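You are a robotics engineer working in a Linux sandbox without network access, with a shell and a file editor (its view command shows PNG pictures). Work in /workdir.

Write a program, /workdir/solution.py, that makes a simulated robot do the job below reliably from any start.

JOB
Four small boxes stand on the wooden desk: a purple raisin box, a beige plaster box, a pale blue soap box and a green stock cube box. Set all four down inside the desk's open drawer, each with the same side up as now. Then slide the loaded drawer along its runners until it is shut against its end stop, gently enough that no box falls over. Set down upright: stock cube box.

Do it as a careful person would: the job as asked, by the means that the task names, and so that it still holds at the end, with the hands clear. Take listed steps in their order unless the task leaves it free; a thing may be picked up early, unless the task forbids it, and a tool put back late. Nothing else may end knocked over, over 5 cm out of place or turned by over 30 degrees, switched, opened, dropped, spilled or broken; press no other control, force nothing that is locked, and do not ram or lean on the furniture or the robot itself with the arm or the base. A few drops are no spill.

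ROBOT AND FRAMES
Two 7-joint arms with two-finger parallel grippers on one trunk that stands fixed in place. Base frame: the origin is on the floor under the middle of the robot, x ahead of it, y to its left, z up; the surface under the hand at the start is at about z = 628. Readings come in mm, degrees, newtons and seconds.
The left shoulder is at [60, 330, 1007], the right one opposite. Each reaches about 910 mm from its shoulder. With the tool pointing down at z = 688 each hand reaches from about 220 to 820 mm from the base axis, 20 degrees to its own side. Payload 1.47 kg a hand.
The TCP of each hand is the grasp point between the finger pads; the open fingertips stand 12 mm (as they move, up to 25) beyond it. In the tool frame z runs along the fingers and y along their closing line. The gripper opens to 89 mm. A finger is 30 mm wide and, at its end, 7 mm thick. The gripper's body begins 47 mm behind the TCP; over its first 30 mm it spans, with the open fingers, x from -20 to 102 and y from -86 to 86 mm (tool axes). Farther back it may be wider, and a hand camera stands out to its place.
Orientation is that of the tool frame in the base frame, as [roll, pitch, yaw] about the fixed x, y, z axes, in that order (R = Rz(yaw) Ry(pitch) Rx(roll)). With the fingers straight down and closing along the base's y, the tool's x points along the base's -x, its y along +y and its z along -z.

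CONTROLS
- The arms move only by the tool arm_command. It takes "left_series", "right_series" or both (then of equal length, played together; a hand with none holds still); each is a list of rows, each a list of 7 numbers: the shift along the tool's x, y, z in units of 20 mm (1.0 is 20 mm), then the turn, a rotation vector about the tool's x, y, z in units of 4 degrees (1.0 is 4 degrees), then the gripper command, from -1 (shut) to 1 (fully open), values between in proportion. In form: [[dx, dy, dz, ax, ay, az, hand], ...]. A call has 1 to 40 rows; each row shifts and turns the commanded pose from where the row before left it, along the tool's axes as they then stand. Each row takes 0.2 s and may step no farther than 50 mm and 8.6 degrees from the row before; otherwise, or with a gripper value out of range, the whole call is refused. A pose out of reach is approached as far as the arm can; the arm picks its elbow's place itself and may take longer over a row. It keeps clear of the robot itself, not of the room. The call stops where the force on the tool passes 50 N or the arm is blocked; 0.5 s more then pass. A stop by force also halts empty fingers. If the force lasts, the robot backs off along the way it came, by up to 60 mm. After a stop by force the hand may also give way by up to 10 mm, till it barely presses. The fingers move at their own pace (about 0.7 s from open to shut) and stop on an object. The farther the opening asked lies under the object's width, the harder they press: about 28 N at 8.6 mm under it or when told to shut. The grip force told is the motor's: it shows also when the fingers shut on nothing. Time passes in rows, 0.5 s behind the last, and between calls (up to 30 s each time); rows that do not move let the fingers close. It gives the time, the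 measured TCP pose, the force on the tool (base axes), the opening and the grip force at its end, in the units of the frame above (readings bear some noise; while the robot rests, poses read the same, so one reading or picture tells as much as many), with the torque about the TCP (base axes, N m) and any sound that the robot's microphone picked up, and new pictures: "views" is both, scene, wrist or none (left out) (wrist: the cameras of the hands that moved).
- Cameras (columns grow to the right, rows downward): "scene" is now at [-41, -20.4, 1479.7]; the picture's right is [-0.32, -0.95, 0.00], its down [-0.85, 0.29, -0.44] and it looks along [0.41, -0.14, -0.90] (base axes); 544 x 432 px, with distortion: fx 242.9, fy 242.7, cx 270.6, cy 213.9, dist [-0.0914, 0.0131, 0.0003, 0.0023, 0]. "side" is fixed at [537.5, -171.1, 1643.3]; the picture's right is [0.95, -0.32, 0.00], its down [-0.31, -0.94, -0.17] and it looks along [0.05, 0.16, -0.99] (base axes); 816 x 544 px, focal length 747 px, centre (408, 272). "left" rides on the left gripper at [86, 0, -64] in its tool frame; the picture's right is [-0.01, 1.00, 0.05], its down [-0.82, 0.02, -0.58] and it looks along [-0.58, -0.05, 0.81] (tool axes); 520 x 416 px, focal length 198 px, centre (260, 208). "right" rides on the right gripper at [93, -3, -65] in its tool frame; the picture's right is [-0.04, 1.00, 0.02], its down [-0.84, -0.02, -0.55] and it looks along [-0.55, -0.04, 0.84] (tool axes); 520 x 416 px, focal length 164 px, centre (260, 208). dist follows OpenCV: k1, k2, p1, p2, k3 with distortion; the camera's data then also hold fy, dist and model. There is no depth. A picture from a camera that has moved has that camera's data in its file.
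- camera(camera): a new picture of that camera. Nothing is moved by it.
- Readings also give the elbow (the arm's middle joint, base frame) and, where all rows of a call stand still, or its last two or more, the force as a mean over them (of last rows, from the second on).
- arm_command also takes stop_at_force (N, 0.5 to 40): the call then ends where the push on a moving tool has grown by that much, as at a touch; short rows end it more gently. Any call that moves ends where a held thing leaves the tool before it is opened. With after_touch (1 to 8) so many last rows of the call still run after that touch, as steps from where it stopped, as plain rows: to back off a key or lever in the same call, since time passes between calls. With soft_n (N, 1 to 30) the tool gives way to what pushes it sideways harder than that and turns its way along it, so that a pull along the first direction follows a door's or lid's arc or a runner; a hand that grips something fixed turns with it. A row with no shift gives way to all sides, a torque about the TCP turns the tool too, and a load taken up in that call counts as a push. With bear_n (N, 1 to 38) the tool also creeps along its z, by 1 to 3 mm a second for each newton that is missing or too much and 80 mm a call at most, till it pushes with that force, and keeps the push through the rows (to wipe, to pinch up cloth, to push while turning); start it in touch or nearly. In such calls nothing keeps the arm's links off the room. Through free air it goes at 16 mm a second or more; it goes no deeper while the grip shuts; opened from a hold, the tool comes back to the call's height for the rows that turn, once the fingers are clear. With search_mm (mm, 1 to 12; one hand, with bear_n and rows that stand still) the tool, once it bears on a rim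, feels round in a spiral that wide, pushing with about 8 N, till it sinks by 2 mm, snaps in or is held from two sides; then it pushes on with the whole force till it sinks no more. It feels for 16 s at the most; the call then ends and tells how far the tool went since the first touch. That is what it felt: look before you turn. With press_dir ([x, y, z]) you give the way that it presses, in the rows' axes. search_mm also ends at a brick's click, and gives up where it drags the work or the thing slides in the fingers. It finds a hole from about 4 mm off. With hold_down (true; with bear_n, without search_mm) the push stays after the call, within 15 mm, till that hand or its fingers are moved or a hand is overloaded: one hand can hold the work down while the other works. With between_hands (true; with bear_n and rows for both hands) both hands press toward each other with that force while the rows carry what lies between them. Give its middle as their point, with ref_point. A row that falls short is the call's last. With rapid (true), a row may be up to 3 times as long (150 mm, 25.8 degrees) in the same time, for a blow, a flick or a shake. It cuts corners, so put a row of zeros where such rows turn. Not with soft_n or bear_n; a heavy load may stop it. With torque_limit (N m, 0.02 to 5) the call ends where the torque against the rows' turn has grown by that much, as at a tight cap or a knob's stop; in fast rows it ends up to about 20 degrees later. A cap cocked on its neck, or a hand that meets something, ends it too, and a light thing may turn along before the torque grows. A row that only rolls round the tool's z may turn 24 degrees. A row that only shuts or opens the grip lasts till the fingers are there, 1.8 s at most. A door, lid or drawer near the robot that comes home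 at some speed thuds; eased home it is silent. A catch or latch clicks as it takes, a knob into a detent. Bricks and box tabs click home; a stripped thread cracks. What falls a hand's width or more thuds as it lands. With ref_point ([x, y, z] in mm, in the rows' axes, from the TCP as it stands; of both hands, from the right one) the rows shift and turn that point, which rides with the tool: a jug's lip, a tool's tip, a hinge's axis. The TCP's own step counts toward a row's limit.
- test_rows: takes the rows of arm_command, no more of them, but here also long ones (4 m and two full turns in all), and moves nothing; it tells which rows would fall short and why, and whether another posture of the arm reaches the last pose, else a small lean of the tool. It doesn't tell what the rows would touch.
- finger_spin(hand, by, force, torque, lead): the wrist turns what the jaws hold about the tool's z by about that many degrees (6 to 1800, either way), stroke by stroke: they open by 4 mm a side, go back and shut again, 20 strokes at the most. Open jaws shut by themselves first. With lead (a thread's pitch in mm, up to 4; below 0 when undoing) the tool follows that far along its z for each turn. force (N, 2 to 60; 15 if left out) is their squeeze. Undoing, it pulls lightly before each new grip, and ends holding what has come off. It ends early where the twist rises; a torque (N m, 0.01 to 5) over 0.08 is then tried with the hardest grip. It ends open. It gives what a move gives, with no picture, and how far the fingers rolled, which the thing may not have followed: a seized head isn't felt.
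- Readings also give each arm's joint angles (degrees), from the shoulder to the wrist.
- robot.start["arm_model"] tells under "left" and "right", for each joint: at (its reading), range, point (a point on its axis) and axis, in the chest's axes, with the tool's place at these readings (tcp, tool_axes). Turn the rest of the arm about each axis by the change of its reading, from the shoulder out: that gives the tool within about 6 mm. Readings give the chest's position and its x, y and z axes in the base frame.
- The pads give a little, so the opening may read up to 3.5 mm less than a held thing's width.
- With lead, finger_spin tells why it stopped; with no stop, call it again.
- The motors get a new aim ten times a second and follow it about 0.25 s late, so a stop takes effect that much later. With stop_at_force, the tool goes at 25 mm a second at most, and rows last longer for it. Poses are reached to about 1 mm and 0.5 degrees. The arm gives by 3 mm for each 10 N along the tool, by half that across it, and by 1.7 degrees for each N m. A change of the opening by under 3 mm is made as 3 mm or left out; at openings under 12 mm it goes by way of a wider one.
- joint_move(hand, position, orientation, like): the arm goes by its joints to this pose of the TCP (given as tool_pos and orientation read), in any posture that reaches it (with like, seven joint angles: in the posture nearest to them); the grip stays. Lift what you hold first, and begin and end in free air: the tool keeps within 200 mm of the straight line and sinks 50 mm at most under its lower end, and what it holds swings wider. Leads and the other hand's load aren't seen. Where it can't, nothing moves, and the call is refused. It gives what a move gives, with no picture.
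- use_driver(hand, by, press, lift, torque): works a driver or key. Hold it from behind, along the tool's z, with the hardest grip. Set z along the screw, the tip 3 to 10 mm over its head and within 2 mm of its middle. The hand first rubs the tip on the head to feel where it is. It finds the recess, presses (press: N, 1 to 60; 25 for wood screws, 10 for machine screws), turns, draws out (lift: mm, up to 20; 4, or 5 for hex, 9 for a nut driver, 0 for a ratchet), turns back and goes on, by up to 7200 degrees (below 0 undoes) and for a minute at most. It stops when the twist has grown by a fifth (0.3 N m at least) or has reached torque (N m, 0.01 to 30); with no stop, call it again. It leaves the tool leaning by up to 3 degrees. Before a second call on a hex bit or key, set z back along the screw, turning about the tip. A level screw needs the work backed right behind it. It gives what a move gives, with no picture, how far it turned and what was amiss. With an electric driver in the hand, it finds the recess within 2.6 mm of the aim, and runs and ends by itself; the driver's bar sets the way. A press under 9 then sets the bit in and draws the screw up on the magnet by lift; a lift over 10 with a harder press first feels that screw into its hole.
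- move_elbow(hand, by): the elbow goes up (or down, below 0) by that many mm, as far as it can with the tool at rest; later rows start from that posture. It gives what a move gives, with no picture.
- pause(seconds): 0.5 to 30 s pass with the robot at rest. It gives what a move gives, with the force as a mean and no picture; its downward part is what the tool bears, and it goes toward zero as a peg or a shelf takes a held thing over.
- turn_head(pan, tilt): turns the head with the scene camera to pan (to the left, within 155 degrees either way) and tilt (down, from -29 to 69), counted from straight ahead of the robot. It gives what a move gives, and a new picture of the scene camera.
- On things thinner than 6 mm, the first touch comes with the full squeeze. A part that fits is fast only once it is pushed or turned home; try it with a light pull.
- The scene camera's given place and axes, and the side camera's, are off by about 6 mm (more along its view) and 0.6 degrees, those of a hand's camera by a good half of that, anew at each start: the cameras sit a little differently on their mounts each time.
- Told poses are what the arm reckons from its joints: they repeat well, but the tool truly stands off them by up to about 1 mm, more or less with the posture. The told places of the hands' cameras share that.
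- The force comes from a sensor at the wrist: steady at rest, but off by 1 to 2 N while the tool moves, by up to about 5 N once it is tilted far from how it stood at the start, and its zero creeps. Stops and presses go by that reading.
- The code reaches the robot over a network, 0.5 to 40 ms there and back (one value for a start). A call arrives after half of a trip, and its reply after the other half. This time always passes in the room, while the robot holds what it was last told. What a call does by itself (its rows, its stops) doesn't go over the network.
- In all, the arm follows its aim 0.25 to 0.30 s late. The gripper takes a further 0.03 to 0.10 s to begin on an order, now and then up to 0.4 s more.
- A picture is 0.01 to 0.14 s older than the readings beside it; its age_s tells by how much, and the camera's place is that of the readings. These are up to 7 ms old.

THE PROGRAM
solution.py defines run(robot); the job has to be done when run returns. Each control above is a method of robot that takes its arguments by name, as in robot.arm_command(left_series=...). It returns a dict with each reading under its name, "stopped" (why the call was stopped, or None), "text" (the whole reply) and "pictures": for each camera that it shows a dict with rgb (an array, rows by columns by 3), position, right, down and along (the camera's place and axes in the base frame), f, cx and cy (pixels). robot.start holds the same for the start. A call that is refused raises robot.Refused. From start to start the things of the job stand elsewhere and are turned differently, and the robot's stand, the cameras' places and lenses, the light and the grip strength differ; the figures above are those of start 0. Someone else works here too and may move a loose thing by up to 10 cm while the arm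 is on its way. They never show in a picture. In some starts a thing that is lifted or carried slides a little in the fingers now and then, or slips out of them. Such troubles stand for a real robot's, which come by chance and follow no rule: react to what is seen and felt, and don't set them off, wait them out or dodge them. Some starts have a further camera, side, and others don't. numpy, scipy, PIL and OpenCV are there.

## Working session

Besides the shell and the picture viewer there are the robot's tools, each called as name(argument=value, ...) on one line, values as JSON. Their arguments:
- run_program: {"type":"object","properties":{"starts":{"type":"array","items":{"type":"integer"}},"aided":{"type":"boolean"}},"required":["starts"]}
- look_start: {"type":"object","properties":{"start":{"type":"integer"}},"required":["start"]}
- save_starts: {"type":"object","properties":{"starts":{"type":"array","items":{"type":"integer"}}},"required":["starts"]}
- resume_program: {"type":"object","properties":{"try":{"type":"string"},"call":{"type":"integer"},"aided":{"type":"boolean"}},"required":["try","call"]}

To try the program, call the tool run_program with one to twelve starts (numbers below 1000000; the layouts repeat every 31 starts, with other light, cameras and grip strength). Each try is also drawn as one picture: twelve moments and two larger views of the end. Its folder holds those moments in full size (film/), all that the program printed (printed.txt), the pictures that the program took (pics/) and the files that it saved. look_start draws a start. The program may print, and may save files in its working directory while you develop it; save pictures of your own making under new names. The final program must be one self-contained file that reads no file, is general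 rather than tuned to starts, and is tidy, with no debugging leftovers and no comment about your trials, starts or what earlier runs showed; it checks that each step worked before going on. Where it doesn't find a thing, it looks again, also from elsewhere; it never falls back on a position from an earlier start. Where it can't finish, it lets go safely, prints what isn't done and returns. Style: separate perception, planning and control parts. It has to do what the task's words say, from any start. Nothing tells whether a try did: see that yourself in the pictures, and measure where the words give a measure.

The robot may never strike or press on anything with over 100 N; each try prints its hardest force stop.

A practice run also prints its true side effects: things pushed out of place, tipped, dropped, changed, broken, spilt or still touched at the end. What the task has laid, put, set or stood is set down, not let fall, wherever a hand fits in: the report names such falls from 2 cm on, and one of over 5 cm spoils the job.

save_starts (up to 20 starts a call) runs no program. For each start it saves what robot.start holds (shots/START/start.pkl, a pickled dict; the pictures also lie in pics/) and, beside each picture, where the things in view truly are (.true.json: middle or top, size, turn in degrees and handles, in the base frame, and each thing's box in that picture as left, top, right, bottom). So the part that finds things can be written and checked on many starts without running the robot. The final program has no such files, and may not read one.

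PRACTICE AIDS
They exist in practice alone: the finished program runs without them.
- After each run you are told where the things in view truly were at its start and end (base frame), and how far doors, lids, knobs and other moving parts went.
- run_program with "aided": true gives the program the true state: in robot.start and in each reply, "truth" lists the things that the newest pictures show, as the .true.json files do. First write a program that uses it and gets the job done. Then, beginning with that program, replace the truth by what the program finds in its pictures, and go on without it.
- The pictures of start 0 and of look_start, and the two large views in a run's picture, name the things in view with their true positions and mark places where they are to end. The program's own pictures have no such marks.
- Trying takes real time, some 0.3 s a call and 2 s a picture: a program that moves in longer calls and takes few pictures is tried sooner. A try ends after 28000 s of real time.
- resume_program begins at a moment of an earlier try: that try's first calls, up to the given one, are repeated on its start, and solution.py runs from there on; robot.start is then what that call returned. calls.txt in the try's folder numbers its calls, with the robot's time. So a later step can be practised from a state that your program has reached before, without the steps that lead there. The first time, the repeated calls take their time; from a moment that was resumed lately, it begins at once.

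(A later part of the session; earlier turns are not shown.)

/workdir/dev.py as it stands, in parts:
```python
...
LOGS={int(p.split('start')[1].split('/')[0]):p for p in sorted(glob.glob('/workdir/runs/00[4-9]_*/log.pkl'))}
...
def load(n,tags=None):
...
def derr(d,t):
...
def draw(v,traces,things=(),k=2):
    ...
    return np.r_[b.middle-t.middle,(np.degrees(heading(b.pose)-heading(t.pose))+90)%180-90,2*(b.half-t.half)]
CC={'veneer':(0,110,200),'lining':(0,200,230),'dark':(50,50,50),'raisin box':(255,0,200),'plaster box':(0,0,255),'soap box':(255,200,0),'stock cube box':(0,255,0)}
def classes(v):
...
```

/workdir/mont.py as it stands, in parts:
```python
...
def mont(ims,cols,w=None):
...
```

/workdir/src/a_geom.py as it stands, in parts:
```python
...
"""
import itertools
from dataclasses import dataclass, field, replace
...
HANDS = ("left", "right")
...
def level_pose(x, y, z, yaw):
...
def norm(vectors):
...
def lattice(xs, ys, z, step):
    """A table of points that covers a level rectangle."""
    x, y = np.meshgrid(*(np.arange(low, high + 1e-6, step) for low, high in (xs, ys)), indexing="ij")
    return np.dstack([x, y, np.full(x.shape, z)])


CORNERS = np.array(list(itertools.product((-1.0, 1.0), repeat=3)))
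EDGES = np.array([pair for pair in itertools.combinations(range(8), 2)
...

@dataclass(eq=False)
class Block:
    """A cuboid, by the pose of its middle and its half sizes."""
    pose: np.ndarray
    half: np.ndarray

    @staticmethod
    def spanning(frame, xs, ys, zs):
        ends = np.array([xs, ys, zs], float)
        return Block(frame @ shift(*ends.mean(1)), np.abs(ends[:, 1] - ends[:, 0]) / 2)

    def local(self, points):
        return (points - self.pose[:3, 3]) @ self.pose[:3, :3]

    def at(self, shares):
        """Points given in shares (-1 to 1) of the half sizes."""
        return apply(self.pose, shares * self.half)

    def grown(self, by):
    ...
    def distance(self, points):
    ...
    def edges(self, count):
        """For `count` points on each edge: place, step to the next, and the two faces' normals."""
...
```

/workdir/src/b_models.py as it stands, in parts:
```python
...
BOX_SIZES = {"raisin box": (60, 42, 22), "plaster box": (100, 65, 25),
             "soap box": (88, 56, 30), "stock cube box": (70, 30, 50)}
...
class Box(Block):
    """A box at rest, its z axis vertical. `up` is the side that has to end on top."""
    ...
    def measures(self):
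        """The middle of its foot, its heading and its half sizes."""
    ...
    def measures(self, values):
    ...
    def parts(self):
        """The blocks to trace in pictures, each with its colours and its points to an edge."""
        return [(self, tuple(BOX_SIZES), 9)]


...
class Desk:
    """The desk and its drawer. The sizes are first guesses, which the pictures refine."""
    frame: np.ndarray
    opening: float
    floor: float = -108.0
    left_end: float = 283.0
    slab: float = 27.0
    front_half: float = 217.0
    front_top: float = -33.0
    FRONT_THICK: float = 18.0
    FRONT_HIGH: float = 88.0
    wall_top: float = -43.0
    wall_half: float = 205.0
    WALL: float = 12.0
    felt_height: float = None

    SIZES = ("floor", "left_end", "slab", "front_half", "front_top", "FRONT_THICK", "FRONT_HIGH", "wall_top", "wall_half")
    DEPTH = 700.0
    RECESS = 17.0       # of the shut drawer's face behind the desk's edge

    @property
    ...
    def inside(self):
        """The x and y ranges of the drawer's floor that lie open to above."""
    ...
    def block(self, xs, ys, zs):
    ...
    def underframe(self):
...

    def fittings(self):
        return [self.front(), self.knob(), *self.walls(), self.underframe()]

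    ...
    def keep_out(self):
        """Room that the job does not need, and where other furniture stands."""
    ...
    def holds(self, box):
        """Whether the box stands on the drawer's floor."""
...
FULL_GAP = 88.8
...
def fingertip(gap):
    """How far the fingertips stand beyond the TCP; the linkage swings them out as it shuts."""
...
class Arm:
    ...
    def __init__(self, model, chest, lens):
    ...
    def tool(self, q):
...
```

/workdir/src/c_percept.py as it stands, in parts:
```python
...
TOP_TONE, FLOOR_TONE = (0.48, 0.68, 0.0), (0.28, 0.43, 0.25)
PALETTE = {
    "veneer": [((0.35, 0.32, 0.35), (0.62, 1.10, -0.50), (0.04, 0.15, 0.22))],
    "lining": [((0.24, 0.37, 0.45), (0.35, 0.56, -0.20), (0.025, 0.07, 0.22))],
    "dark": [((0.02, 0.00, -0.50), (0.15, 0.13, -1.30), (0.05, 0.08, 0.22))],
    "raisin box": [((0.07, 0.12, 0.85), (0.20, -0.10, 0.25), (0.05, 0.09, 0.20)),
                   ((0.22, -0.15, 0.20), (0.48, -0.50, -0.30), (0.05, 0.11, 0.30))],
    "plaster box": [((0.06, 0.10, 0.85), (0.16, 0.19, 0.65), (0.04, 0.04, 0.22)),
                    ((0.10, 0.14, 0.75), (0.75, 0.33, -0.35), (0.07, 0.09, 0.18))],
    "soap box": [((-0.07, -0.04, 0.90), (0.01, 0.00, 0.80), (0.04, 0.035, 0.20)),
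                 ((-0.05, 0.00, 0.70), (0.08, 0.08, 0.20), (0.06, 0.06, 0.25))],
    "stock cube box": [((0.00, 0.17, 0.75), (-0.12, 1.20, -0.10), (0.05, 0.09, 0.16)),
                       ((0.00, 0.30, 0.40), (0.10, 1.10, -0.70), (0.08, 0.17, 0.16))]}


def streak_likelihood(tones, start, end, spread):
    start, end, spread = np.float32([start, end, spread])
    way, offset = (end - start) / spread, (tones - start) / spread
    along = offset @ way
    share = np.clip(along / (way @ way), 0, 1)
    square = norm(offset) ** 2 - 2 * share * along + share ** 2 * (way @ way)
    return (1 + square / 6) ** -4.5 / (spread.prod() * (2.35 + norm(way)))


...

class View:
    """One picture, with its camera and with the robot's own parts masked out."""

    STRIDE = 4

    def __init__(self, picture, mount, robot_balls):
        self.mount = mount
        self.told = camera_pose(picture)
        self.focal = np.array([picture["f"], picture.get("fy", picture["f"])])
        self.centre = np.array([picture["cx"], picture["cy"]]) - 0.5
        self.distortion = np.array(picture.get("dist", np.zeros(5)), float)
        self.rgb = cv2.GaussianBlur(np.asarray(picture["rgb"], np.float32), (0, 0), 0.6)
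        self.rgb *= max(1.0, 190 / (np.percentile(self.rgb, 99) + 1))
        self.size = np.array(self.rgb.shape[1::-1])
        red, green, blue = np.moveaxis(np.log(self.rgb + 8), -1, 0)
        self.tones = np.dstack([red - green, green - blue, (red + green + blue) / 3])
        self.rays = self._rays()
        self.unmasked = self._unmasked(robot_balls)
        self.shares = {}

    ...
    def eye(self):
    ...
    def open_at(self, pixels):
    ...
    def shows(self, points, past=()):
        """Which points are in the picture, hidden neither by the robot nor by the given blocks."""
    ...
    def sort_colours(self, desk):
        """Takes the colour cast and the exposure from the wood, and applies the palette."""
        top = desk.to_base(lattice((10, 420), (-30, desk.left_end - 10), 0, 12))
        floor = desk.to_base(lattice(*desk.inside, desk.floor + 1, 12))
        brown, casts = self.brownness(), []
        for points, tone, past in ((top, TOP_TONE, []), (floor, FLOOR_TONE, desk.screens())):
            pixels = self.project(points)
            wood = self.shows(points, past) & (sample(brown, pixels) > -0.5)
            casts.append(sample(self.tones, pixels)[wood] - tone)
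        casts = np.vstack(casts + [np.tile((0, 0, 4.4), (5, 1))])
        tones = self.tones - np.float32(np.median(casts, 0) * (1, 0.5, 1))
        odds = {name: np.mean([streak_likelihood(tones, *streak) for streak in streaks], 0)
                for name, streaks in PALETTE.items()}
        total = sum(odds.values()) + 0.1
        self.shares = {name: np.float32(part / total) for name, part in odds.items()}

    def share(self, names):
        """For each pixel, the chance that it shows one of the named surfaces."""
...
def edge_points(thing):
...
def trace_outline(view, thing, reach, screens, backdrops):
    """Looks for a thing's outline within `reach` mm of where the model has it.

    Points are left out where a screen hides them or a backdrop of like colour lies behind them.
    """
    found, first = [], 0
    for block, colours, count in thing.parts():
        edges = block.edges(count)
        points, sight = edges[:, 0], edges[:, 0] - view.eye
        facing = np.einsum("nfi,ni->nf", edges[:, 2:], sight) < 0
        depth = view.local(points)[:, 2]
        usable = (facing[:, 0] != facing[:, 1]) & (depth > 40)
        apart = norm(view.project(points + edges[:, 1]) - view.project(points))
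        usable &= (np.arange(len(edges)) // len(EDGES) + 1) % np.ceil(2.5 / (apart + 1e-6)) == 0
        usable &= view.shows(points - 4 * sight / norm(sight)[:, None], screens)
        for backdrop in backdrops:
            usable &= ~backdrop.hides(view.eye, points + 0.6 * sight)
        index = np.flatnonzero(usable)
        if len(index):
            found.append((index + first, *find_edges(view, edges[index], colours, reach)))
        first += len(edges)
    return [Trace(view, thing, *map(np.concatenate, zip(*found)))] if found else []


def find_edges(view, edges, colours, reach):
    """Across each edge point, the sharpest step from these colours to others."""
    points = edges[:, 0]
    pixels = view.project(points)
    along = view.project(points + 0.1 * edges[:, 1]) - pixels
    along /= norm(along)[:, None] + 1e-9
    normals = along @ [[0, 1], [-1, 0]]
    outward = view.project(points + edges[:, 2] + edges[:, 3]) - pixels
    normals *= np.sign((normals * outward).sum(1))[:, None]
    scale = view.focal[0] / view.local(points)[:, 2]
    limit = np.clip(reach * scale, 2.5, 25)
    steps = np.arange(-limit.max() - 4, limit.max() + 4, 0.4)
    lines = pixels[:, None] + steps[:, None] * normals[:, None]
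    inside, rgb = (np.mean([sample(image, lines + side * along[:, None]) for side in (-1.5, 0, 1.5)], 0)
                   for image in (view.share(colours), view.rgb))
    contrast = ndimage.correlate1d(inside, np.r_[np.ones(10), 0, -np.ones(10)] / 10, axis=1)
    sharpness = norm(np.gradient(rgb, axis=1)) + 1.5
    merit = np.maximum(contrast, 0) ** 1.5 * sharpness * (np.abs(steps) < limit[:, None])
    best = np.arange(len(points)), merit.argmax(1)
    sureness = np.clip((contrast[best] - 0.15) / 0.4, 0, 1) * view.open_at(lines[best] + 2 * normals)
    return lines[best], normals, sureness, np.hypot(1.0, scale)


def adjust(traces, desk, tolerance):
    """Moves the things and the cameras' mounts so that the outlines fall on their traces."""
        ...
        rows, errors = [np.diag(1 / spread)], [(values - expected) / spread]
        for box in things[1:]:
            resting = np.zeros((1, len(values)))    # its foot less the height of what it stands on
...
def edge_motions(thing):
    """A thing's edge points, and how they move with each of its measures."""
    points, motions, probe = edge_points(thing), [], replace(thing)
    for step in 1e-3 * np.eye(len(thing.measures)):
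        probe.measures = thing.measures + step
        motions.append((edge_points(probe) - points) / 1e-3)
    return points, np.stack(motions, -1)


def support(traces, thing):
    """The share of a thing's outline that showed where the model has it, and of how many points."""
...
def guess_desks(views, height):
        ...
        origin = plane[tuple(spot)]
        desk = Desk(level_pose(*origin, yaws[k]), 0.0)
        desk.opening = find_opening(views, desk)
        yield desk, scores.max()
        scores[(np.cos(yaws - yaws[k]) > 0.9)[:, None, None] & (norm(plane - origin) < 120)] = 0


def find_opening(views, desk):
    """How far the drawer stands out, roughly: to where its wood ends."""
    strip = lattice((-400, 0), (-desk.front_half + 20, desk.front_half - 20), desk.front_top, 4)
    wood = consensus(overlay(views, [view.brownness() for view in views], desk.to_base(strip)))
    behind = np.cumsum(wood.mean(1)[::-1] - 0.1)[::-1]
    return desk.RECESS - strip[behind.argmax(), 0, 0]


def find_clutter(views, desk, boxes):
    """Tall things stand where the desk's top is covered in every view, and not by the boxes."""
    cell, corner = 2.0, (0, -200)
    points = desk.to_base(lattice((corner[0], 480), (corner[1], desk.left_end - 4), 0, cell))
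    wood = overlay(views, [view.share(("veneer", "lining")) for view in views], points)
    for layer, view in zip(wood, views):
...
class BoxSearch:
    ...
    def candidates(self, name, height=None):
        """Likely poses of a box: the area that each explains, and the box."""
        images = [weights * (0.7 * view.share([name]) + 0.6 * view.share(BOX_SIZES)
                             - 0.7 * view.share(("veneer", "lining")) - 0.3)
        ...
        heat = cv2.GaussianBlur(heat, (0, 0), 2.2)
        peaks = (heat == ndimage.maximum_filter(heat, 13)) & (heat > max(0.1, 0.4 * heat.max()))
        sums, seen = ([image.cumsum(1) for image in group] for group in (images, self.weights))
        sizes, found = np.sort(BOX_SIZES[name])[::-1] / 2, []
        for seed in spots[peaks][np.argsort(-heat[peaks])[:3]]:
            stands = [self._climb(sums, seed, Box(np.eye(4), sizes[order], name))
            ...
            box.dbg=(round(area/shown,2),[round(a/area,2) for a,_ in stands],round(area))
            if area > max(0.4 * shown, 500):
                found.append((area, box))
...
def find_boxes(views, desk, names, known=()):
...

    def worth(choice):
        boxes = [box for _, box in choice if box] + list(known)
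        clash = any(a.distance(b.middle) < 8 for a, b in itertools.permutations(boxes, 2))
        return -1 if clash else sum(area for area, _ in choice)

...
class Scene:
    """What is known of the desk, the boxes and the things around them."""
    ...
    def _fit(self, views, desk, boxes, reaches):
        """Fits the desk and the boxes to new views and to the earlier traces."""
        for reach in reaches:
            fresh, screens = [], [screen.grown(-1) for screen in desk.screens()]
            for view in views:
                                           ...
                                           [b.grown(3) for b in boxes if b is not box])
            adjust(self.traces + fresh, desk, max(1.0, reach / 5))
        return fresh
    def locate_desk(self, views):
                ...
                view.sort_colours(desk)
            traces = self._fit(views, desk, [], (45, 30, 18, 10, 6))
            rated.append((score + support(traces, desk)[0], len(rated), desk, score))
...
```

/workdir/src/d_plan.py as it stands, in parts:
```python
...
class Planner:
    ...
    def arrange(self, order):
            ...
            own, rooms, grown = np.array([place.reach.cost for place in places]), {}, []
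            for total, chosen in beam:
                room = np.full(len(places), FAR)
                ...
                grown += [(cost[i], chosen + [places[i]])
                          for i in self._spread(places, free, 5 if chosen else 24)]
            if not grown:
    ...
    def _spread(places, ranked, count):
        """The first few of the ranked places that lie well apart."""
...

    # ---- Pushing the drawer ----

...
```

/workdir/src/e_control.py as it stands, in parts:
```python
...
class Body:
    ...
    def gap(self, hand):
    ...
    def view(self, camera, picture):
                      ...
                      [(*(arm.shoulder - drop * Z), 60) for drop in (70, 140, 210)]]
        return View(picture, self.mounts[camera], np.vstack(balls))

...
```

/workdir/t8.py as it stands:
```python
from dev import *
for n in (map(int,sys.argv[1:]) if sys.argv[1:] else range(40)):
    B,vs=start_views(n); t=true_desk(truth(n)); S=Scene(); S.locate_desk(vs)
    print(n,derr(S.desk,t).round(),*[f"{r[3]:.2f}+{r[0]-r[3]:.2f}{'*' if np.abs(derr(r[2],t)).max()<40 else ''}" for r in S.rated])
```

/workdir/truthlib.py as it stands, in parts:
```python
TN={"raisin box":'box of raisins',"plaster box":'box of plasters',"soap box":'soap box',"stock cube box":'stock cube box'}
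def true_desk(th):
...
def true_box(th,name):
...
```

```bash
cd /workdir && python3 - <<'E'
s=open('/workdir/src/c_percept.py').read()
a=s.index('PALETTE = {'); b=s.index('def streak_likelihood')
s=s[:a]+'''PALETTE = {
    "veneer": [((0.40, 0.45, 0.20), (0.62, 1.10, -0.60), (0.04, 0.15, 0.24)),
               ((0.45, 0.50, 0.10), (0.28, 0.24, 0.50), (0.035, 0.07, 0.15))],
    "lining": [((0.23, 0.36, 0.45), (0.35, 0.56, -0.20), (0.025, 0.07, 0.22))],
    "dark": [((0.02, 0.02, -0.35), (0.15, 0.13, -1.60), (0.06, 0.07, 0.22))],
    "paper": [((0.00, 0.03, 0.85), (0.11, 0.19, 0.75), (0.045, 0.05, 0.24))],
    "blue": [((-0.11, -0.03, 0.80), (0.02, 0.04, 0.20), (0.05, 0.055, 0.20))],
    "purple": [((0.12, -0.08, 0.40), (0.48, -0.50, -0.40), (0.07, 0.10, 0.30))],
    "maroon": [((0.18, 0.13, 0.55), (0.78, 0.32, -0.35), (0.07, 0.08, 0.22))],
    "green": [((-0.04, 0.33, 0.55), (-0.12, 1.20, -0.10), (0.06, 0.09, 0.20)),
              ((0.02, 0.45, 0.10), (0.08, 1.00, -0.80), (0.07, 0.17, 0.22))]}
WOOD = ("veneer", "lining")
PRINT = ("paper", "blue", "purple", "maroon", "green")
BOX_COLOURS = {"raisin box": ("purple",), "plaster box": ("paper", "maroon"),
               "soap box": ("paper", "blue"), "stock cube box": ("green",)}


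'''+s[b:]
a=s.index('        tones = self.tones - np.float32(np.median(casts'); b=s.index('        total = sum(odds')
s=s[:a]+'''        cast, odds = np.median(casts, 0), {}
        for name, streaks in PALETTE.items():
            tones = self.tones - np.float32(cast * ((1, 0.5, 1) if name in WOOD else (0.5, 0.3, 1)))
            odds[name] = np.mean([streak_likelihood(tones, *streak) for streak in streaks], 0)
'''+s[b:]
a=s.index('def find_opening'); b=s.index('def find_clutter')
s=s[:a]+'''def find_opening(views, desk):
    """How far the drawer stands out, roughly: where most of its outline shows."""
    def merit(opening):
        traces = trace_scene(views, replace(desk, opening=opening), [], 10)
        return sum((trace.sureness - 0.5).sum() for trace in traces)

    return max(np.arange(0, 380, 12.0), key=merit)


'''+s[b:]
s=s.replace('''def find_edges(''','''def trace_scene(views, desk, boxes, reach):
    traces = []
    for view in views:
        screens = [screen.grown(-1) for screen in desk.screens()] + desk.keep_out()
        traces += trace_outline(view, desk, reach, screens, [desk.underframe()] + boxes)
        for box in boxes:
            screens = [screen.grown(4) for screen in desk.screens()] if desk.holds(box) else []
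            others = [b.grown(3) for b in boxes if b is not box]
            traces += trace_outline(view, box, reach, screens, others)
    return traces


def find_edges(''')
s=s.replace('''        desk = Desk(level_pose(*origin, yaws[k]), 0.0)
        desk.opening = find_opening(views, desk)
        yield desk, scores.max()''','''        yield Desk(level_pose(*origin, yaws[k]), 190.0), scores.max()''')
s=s.replace('view.share(("veneer", "lining"))','view.share(WOOD)').replace("0.7 * view.share([name]) + 0.6 * view.share(BOX_SIZES)","0.7 * view.share(BOX_COLOURS[name]) + 0.6 * view.share(PRINT)")
s=s.replace("max(0.4 * shown, 500)","max(0.3 * shown, 500)")
a=s.index('            fresh, screens = [], ['); b=s.index('            adjust(self.traces + fresh')
s=s[:a]+'            fresh = trace_scene(views, desk, boxes, reach)\n'+s[b:]
s=s.replace('''            traces = self._fit(views, desk, [], (45,''','''            desk.opening = max(find_opening(views, desk), 100)
            traces = self._fit(views, desk, [], (45,''')
s=s.replace("lattice(*desk.inside, desk.floor + 1, 12)","lattice((min(desk.face + 30, -12), 0), desk.inside[1], desk.floor + 1, 12)")
open('/workdir/src/c_percept.py','w').write(s)
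s=open('/workdir/src/b_models.py').read()
s=s.replace("tuple(BOX_SIZES), 9","PRINT, 9").replace("wall_half: float = 205.0","wall_half: float = 210.0").replace("wall_top: float = -43.0","wall_top: float = -45.0").replace("front_top: float = -33.0","front_top: float = -31.0")
open('/workdir/src/b_models.py','w').write(s)
E
python3 t11.py > v/o1.txt 2>&1 & python3 t8.py > v/o2.txt 2>&1; wait; cat v/o1.txt v/o2.txt
```

```text
0 -3.1 [ 1.  -0.8 -0.2 -0.2 -0.5] 0.91 [ 3.3 -0.7 -2.3  0.2  0.  -0.4]
     rai[ 0.6 -0.9 -0.5] 0.6 s0.96 f0.66 n0.81 | pla[ 0.8 -1.6  0.2] 0.4 s0.82 f0.64 n0.67 | soa[ 0.6 -1.3  0.1] 0.2 s0.94 f0.91 n0.79 | sto[ 0.6 -1.3  0.6] 0.4 s0.95 f0.86 n0.81 |
11 0.4 [ 1.4  3.8  0.1 -0.2  1.3] 0.80 [-0.2  0.9 -0.9 -0.2 -0.1  0. ]
     rai[-2.3 -2.  -0. ] 0.5 s0.96 f0.7 n0.73 | pla[ 48.6 -16.9 -84.2] 0.2 s0.29 f0.71 n0.7 | sto[-2.9 -2.4 -0.8] 1.3 s0.85 f0.74 n0.72 |
21 -3.7 [ 3.  -0.1 -0.3 -0.2  2.7] 0.70 [ 0.   1.7 -6.5 -0.2 -0.2  0.1]
     rai[-0.5 -1.4  0.4] 0.5 s0.82 f0.67 n0.78 | pla[-0.4 -1.7 -0.1] 0.8 s0.75 f0.7 n0.66 | soa[-1.1 -0.9 -0. ] 0.7 s0.88 f0.88 n0.85 | sto[-1.4 -1.5  0.7] 0.9 s0.77 f0.78 n0.86 |
12 -0.3 [ 0.6 -0.4 -0.  -0.1  0.2] 0.83 [-0.2  0.2  0.  -0.   0.2  0.1]
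     rai[-1.   1.1 -0.1] 1.1 s0.80 f0.67 n0.89 | pla[0.2 0.2 0.3] 0.5 s0.89 f0.76 n0.55 | soa[-0.4  0.4  0.2] 0.2 s0.83 f0.88 n0.77 | sto[-0.2  0.2 -0. ] 0.5 s0.90 f0.86 n0.87 |
13 2.2 [0.5 0.8 0.2 0.1 0.1] 0.86 [ 0.2 -0.5  2.1 -0.1 -0.4 -0.2]
     rai[-0.4 -0.9 -0. ] 0.5 s0.91 f0.6 n0.84 | pla[-0.5  0.2  0.1] 0.9 s0.79 f0.82 n0.58 | soa[-0.8 -0.2  0.5] 0.6 s0.89 f0.89 n0.76 | sto[-0.8  0.6 -1. ] 1.0 s0.78 f0.72 n0.72 |
14 -0.6 [ 0.5  0.  -0.1 -0.3 -2. ] 0.78 [-3.4  0.7 -0.8 -0.2 -0.4 -0.4]
     rai[-1.3 -0.2  0.3] 0.7 s0.89 f0.59 n0.73 | pla[-0.3 -0.2 -0.1] 1.3 s0.87 f0.45 n0.56 | soa[-0.3 -0.3  0.3] 0.2 s0.91 f0.87 n0.77 | sto[-0.4 -0.4  0.2] 1.1 s0.90 f0.74 n0.7 |
17 -1.1 [-0.1  0.4 -0.1  0.2 -0.7] 0.82 [-1.3  4.1 -1.4  0.1 -0.1 -0.1]
     rai[-1.7 -1.2  0.2] 0.5 s0.80 f0.6 n0.86 | pla[-0.1 -0.3  0.5] 1.4 s0.61 f0.57 n0.78 | soa[-1.  -0.7  0.7] 0.6 s0.82 f0.85 n0.77 | sto[-0.6 -1.4 -0.7] 1.2 s0.89 f0.81 n0.71 |
19 -2.8 [ 3.2 -0.6 -0.3 -0.2  2.7] 0.80 [-0.6  0.9 -3.4 -0.   0.1  0.1]
     rai[-0.5 -0.3 -0.1] 0.6 s0.85 f0.59 n0.73 | pla[-1.1 -0.7 -0.3] 0.1 s0.98 f0.5 n0.44 | soa[-0.8 -0.7 -0.1] 0.5 s0.97 f0.9 n0.73 | sto[-0.5 -1.1  0. ] 0.8 s0.97 f0.89 n0.76 |
24 -3.8 [ 0.5  0.1 -0.3 -0.1 -0.4] 0.81 [-2.  -0.4 -3.7  0.1  0.1  0. ]
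     rai[ 0.8 -0.2 -0.8] 0.7 s0.92 f0.62 n0.87 | pla[ 0.8 -0.3  0.5] 0.2 s0.95 f0.6 n0.6 | soa[-0.8  0.5  0.2] 0.7 s0.97 f0.93 n0.73 | sto[-0.3 -0.8  0.2] 0.5 s0.96 f0.79 n0.75 |
25 -0.0 [ 1.8  4.6 -0.  -0.  -2.3] 0.82 [ 0.1  0.8 -5.8  0.  -0.   0. ]
     rai[-2.9 -1.2  1.6] 1.0 s0.82 f0.69 n0.85 | pla[-3.7 -0.2 -0. ] 1.0 s0.72 f0.75 n0.79 | soa[-5.  -1.2  0.4] 0.8 s0.79 f0.84 n0.76 | sto[-4.4 -1.3  1.1] 1.4 s0.80 f0.69 n0.81 |
3 5.0 [ 0.1 -0.1  0.5 -0.   0.3] 0.82 [ 0.5 -1.5  4.4  0.1  0.2  0.2]
     rai[ 0.4 -0.1  0.6] 0.2 s0.85 f0.56 n0.84 | pla[ 0.7 -1.7 -0.5] 0.9 s0.90 f0.57 n0.43 | soa[-0.3 -1.3 -0.3] 1.2 s0.83 f0.89 n0.78 | sto[ 0.1 -1.2 -0.1] 0.5 s0.69 f0.63 n0.7 |
8 -1.5 [-31.1   0.2  -0.2  -0.3 -34.7] 0.60 [ 1.9  0.6 -2.6 -0.1 -0.2 -0.1]
     rai[-0.4  0.4  0.2] 0.6 s0.89 f0.69 n0.79 | pla[ 0.8  0.2 -0.1] 0.2 s0.85 f0.58 n0.52 | soa[ 0.3  0.6 -0.2] 0.2 s0.93 f0.92 n0.71 | sto[ 0.2  1.  -0.2] 0.8 s0.98 f0.82 n0.81 |
Traceback (most recent call last):
  File "/workdir/t11.py", line 6, in <module>
    S.survey(vs[3:]); z=derr(S.desk,t)[2]; S.desk.felt_height=th['soap box']['foot_top_z'][0]; adjust(S.traces,S.desk,1); M.append(S.desk.measures[5:])
    ~~~~~~~~^^^^^^^^
  File "/workdir/src/c_percept.py", line 516, in survey
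    boxes = find_boxes(views, self.desk, BOX_SIZES)
  File "/workdir/src/c_percept.py", line 467, in find_boxes
    options = [[c for search in searches for c in search.candidates(name)] + [(0, None)]
                                                  ~~~~~~~~~~~~~~~~~^^^^^^
  File "/workdir/src/c_percept.py", line 414, in candidates
    heat = np.nansum(overlay(self.views, images, spots + 20 * Z), 0)
                     ~~~~~~~^^^^^^^^^^^^^^^^^^^^^^^^^^^^^^^^^^^^
  File "/workdir/src/c_percept.py", line 169, in overlay
    return np.array([np.where(view.shows(points), sample(image, view.project(points)), np.nan)
                                                  ~~~~~~^^^^^^^^^^^^^^^^^^^^^^^^^^^^^
  File "/workdir/src/c_percept.py", line 38, in sample
    return cv2.remap(image, np.float32(pixels), None, cv2.INTER_LINEAR,
           ~~~~~~~~~^^^^^^^^^^^^^^^^^^^^^^^^^^^^^^^^^^^^^^^^^^^^^^^^^^^
cv2.error: OpenCV(4.12.0) /io/opencv/modules/imgproc/src/imgwarp.cpp:1703: error: (-215:Assertion failed) !_map1.empty() in function 'remap'

0 [-2. -1.  2. -0. -2.] 0.86+0.91*
1 [ 8. -6. -7. -0.  5.] 0.82+0.89*
2 [-3.  0.  4. -0. -2.] 0.76+0.82*
3 [-3.  2.  4. -0. -2.] 0.46+0.52 0.41+0.93* 0.41+0.31 0.35+0.76
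4 [-2.  1.  1. -0. -1.] 0.78+0.87*
5 [-6. -0.  0. -0. -4.] 0.75+0.93*
6 [-0.  1. -2. -0. -3.] 0.78+0.91*
7 [ 2.  3. -5. -0. -1.] 0.64+0.85*
8 [-35.   7.  19.  -0. -26.] 0.49+0.81* 0.41+0.28 0.41+0.62 0.37+0.16
9 [ 689.  904.   -3.   58. -106.] 0.61+0.75 0.44+0.92 0.44+0.89 0.38+0.80
10 [ 2. -1. -5. -0.  2.] 0.73+0.94*
11 [ 2. -2. -2. -0.  2.] 0.74+0.88*
12 [ 1.  1. -8. -0. -1.] 0.73+0.85*
13 [ 1.  2. -5.  0.  3.] 0.79+0.82*
14 [-2.  0. -7. -0. -3.] 0.76+0.82*
15 [-5.  4.  5. -0. -6.] 0.80+0.93*
16 [ 2. -2.  3. -0.  1.] 0.71+0.90*
17 [-2.  1. -5.  0. -0.] 0.78+0.87*
18 [ 3. -2.  1. -0.  0.] 0.65+0.82*
19 [ 9.  1. -4. -0.  7.] 0.74+0.90*
20 [ 1.  2.  6. -0. -1.] 0.77+0.88*
21 [-20.   1.  -4.  -0. -18.] 0.79+0.87*
22 [1. 3. 2. 0. 0.] 0.74+0.92*
23 [-2.  0.  1. -0. -2.] 0.82+0.83*
24 [ 0.  3. -2.  0. -1.] 0.84+0.88*
25 [-2. -6. -8. -0. -0.] 0.65+0.94*
26 [ 2. -1. -1. -0.  2.] 0.77+0.91*
27 [ 2. -0. -5.  0.  0.] 0.80+0.87*
28 [ 1. -2. -4. -0.  1.] 0.69+0.93*
29 [-32.   2.  -1.   0. -28.] 0.62+0.81*
30 [ 2. -4. -1. -0.  2.] 0.72+0.92*
31 [ 1. -5. -5. -0.  1.] 0.80+0.92*
32 [ 3. -1.  1. -0. -0.] 0.83+0.92*
33 [-1. -2. -2. -0. -1.] 0.78+0.84*
34 [-3. -1.  1. -0. -4.] 0.69+0.93*
35 [-1. -2. -1. -0. -1.] 0.67+0.91*
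36 [0. 1. 1. 0. 1.] 0.71+0.94*
37 [-3. -2.  3. -1. -0.] 0.76+0.87*
38 [-2. -1. -0. -0. -1.] 0.75+0.90*
39 [-2.  2.  8. -0. -0.] 0.52+0.23 0.47+0.92* 0.45+0.71 0.41+0.37
```

```bash
cd /workdir && python3 - <<'E'
s=open('/workdir/src/c_percept.py').read()
s=s.replace('''class View:''','''@dataclass(eq=False)
class Fingertips:
    """The ends of a hand's fingers. Their known place tells how its camera is mounted."""
    tool: np.ndarray
    gap: float
    measures: tuple = ()

    def expected(self):
        return (), ()

    def parts(self):
        tip, side = fingertip(self.gap), self.gap / 2
        return [(Block.spanning(self.tool, (-15, 15), (s * side, s * (side + 6.5)), (tip - 24, tip)),
                 ("dark",), 14) for s in (-1, 1)]


class View:''')
s=s.replace("def __init__(self, picture, mount, robot_balls):\n        self.mount = mount","def __init__(self, picture, mount, robot_balls, fingertips=None):\n        self.mount, self.fingertips = mount, fingertips")
s=s.replace('''        traces += trace_outline(view, desk, reach, screens, [desk.underframe()] + boxes)
''','''        traces += trace_outline(view, desk, reach, screens, desk.flanks() + boxes)
        if view.fingertips:
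            traces += trace_outline(view, view.fingertips, min(reach, 6), [], [])
''')
s=s.replace('''        usable &= view.shows(points - 4 * sight / norm(sight)[:, None], screens)
''','''        own = thing is view.fingertips
        usable &= own | view.shows(points - 4 * sight / norm(sight)[:, None], screens)
''')
s=s.replace('''            found.append((index + first, *find_edges(view, edges[index], colours, reach)))
''','''            pixels, normals, sureness, spread = find_edges(view, edges[index], colours, reach)
            sureness *= own | view.open_at(pixels + 2 * normals)
            found.append((index + first, pixels, normals, sureness, spread))
''')
s=s.replace(" * view.open_at(lines[best] + 2 * normals)","")
s=s.replace("        for box in things[1:]:","        for box in (thing for thing in things if isinstance(thing, Box)):")
s=s.replace('''    points, motions, probe = edge_points(thing), [], replace(thing)
    for step in 1e-3 * np.eye(len(thing.measures)):
        probe.measures = thing.measures + step
        motions.append((edge_points(probe) - points) / 1e-3)
    return points, np.stack(motions, -1)''','''    points, probe = edge_points(thing), replace(thing)
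    motions = np.zeros(points.shape + (len(thing.measures),))
    for i, step in enumerate(1e-3 * np.eye(len(thing.measures))):
        probe.measures = thing.measures + step
        motions[..., i] = (edge_points(probe) - points) / 1e-3
    return points, motions''')
s=s.replace('''        peaks = (heat == ndimage.maximum_filter(heat, 13)) & (heat > max(0.1, 0.4 * heat.max()))
''','''        warm = heat > max(0.1, 0.3 * heat.max())
''').replace("for seed in spots[peaks][np.argsort(-heat[peaks])[:3]]:","for seed in spots[warm][spread_out(spots[warm], np.argsort(-heat[warm]), 6)]:")
s=s.replace("clash = any(a.distance(b.middle) < 8 for a, b in itertools.permutations(boxes, 2))\n        return -1 if clash","return -1 if any(overlap(*pair) for pair in itertools.combinations(boxes, 2))")
s=s.replace('''    def worth(choice):''','''    @functools.cache
    def overlap(one, two):
        return one.distance(two.at(lattice((-1, 1), (-1, 1), -0.3, 0.25).reshape(-1, 3))).min() < -5

    def worth(choice):''')
open('/workdir/src/c_percept.py','w').write(s)
s=open('/workdir/src/a_geom.py').read()
s=s.replace("import itertools","import functools\nimport itertools")
s=s.replace("(np.arange(low, high + 1e-6, step) for low, high in (xs, ys)), indexing","(np.arange(low, max(low, high) + 1e-6, step) for low, high in (xs, ys)),\n                       indexing")
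s=s.replace('''CORNERS = np''','''def spread_out(points, ranked, count):
    """The first few of the ranked indices whose points lie well apart."""
    ranked, picked = np.array(ranked, int), []
    while len(ranked) and len(picked) < count:
        picked.append(ranked[0])
        ranked = ranked[norm(points[ranked] - points[ranked[0]]) > 35]
    return picked


CORNERS = np''')
open('/workdir/src/a_geom.py','w').write(s)
s=open('/workdir/src/d_plan.py').read()
a=s.index('    @staticmethod\n    def _spread'); b=s.index('    # ---- Pushing the drawer')
s=s[:a]+s[b:]
s=s.replace("self._spread(places, free,","spread_out(spots, free,").replace("            for total, chosen in beam:","            spots = np.array([place.box.middle for place in places])\n            for total, chosen in beam:")
open('/workdir/src/d_plan.py','w').write(s)
s=open('/workdir/src/b_models.py').read()
s=s.replace('''    def fittings(self):''','''    def flanks(self):
        """The underframe to either side of the drawer."""
        return [self.block((self.RECESS - 5, self.DEPTH), ys, (-700, -self.slab))
                for ys in ((-900, -self.wall_half), (self.wall_half, self.left_end - 10))]

    def fittings(self):''')
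open('/workdir/src/b_models.py','w').write(s)
s=open('/workdir/src/e_control.py').read()
s=s.replace("        return View(picture, self.mounts[camera], np.vstack(balls))","""        wide_open = camera in HANDS and self.gap(camera) > FULL_GAP - 1
        fingertips = Fingertips(self.tool(camera), self.gap(camera)) if wide_open else None
        return View(picture, self.mounts[camera], np.vstack(balls), fingertips)""")
open('/workdir/src/e_control.py','w').write(s)
s=open('/workdir/dev.py').read()
s=s.replace("'raisin box':(255,0,200),'plaster box':(0,0,255),'soap box':(255,200,0),'stock cube box':(0,255,0)}","'purple':(255,0,200),'maroon':(0,0,255),'blue':(255,100,0),'green':(0,255,0),'paper':(255,255,120)}")
open('/workdir/dev.py','w').write(s)
E
cat > t14.py <<'E'
from dev import *
NOM=np.array([-15,15,0,6.5,0.])
Fingertips.expected=lambda s:(NOM,np.full(5,20.))
def parts(s):
    m=s.measures; tip,side=fingertip(s.gap)+m[4],s.gap/2
    return [(Block.spanning(s.tool,m[:2],(k*(side+m[2]),k*(side+m[3])),(tip-24,tip)),("dark",),14) for k in(-1,1)]
Fingertips.parts=parts
Box.expected=lambda s:(s.true,np.r_[.3,.3,.3,.01,.2,.2,.2])
R=[];ims=[]
for n in LOGS:
    B,vs=load(n,['sv','hover']); vs=[v for v in vs if v.camera==vs[0].camera][:5]; th=vs[2].th; d=true_desk(th); d.opening-=5; S=Scene(); S.desk=d
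    bs=[]
    for v in vs:
        v.sort_colours(d); v.fingertips.measures=NOM.copy(); b=[true_box(v.th if v.tag!='sv' else th,k) for k in TN]; b=[x for x in b if not d.holds(x)]
        for x in b: x.true=x.measures
        bs.append(b)
    for reach in (8,5,3,3):
        tr=[t for v,b in zip(vs,bs) for t in trace_scene([v],d,b,reach)]; adjust(tr,d,1)
    M=np.array([v.fingertips.measures for v in vs]); R.append(np.median(M,0))
    print(n,vs[0].mount.measures*[1,1,1,57,57,57],np.median(M,0),M.std(0),[round(support(tr,v.fingertips)[0],2).item() for v in vs],derr(d,true_desk(th)),d.measures[5:])
    ims.append(draw(vs[3],tr,k=3)[560:1100,380:1200])
print(np.mean(R,0),np.std(R,0)); cv2.imwrite('v/m.png',mont(ims[:6],2))
E
python3 t14.py
```

```text
0 [ 2.8 -1.5 -1.8  0.1  0.1 -0.5] [-10.7  14.   -1.1   8.3   0.5] [3.3 2.6 1.4 2.1 2.6] [0.55, 0.22, 0.42, 0.76, 0.69] [ 0.9 -0.1 -0.1  0.  -0.6] [-108.   281.2   26.5  217.3  -31.6   18.7   88.   -46.9  212. ]
11 [ 1.8 -0.3 -1.6 -0.3  0.1 -0.1] [-12.9  13.3  -0.3   4.7  -4.5] [4.5 4.  2.  2.6 3.6] [0.6, 0.36, 0.37, 0.16, 0.3] [ 1.4  0.8 -0.1 -0.2  0.8] [-108.   280.8   28.1  216.6  -30.4   19.1   88.   -45.2  210.9]
21 [-0.1  1.3 -7.  -0.2 -0.1 -0. ] [-7.5 17.9 -3.2  6.6 -7.7] [5.1 3.6 2.2 2.4 4.2] [0.57, 0.28, 0.43, 0.75, 0.69] [ 0.5  0.1  0.1  0.  -0.8] [-108.   280.9   26.6  216.3  -30.5   18.9   88.   -46.1  211.5]
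12 [-0.6  0.4  1.   0.   0.2  0.1] [-14.9  15.6   0.2   7.5  -2.2] [3.2 2.5 1.4 2.  2.5] [0.2, 0.39, 0.46, 0.49, 0.39] [ 0.5 -0.5 -0.2 -0.  -0.2] [-108.   281.2   27.1  216.5  -31.3   19.1   88.   -47.1  211.6]
13 [ 0.1 -0.6  2.  -0.2 -0.4 -0.3] [-8.2 19.  -2.4  5.1 -6.6] [5.  3.1 2.2 2.1 3.7] [0.3, 0.42, 0.43, 0.59, 0.37] [ 0.8  0.8 -0.1  0.2  0.4] [-108.   281.1   27.3  216.8  -30.2   19.3   88.   -45.5  211.4]
14 [-3.9  1.  -1.  -0.1 -0.4 -0.2] [-11.4  15.4  -1.    7.2  -3. ] [4.4 2.6 1.7 2.  2.9] [0.42, 0.49, 0.48, 0.69, 0.54] [ 1.5 -0.1 -0.1 -0.4 -1.7] [-108.   281.4   28.   216.2  -30.2   18.    88.   -45.8  211.1]
17 [-1.8  4.1 -3.   0.1 -0.   0. ] [-11.9  16.3  -0.6   7.1  -4. ] [9.6 6.3 3.8 4.2 6.6] [0.43, 0.23, 0.4, 0.67, 0.65] [0.9 0.3 0.1 0.1 0.5] [-108.   282.2   27.1  216.7  -30.3   19.4   88.   -45.4  212. ]
19 [-1.3  0.6 -4.8 -0.   0.2  0. ] [-13.7  14.2   0.1   8.5  -2.9] [4.7 3.8 2.1 2.7 3.9] [0.44, 0.4, 0.49, 0.68, 0.26] [ 0.8 -0.4  0.1 -0.1  0.4] [-108.   281.9   27.2  216.8  -30.1   19.4   88.   -44.8  210.8]
24 [-1.9  0.1 -3.9  0.1  0.1 -0.1] [-14.1  15.    0.4   7.8  -2. ] [3.5 2.2 1.3 1.5 2.6] [0.38, 0.37, 0.59, 0.62, 0.65] [ 0.9  0.1 -0.1 -0.  -0. ] [-108.3  282.7   27.1  217.2  -31.    19.5   88.2  -46.4  212.2]
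25 [ 2.2 -1.8 -8.2 -0.1  0.2  0.2] [-6.9 18.4 -1.9  6.3 -6.6] [1.5 1.2 0.5 1.6 1. ] [0.39, 0.43, 0.51, 0.53, 0.55] [ 2.7 -0.6 -0.1 -0.3  0. ] [-108.1  283.5   27.5  216.5  -30.3   18.9   87.9  -46.   213.4]
3 [ 0.  -0.4  5.4  0.2  0.2 -0. ] [-10.3  14.8  -1.5   7.7  -0.9] [2.8 2.  1.1 1.6 3. ] [0.23, 0.46, 0.44, 0.69, 0.72] [ 0.4 -0.3 -0.1  0.2  0.1] [-108.5  282.7   26.5  217.6  -30.9   19.8   87.8  -45.7  213.1]
8 [ 2.4  2.4 -2.6  0.1 -0.2  0. ] [-8.1 18.5 -2.2  5.2 -6.4] [4.8 3.6 2.1 2.4 3.7] [0.37, 0.52, 0.32, 0.67, 0.69] [ 2.7 -0.2  0.1 -0.4 -0.4] [-108.   281.6   27.7  216.7  -30.6   17.9   88.   -46.   211.5]
9 [0.4 2.5 2.4 0.1 0.2 0.2] [-13.2  15.1  -0.3   7.   -2.8] [3.1 2.2 1.3 2.6 2.2] [0.34, 0.47, 0.45, 0.35, 0.58] [ 4.3 -0.7  0.1  0.   1.6] [-108.   282.2   27.2  217.3  -31.    16.9   88.   -45.9  211.8]
[-11.1  16.   -1.1   6.8  -3.8] [2.6 1.8 1.1 1.2 2.4]
```

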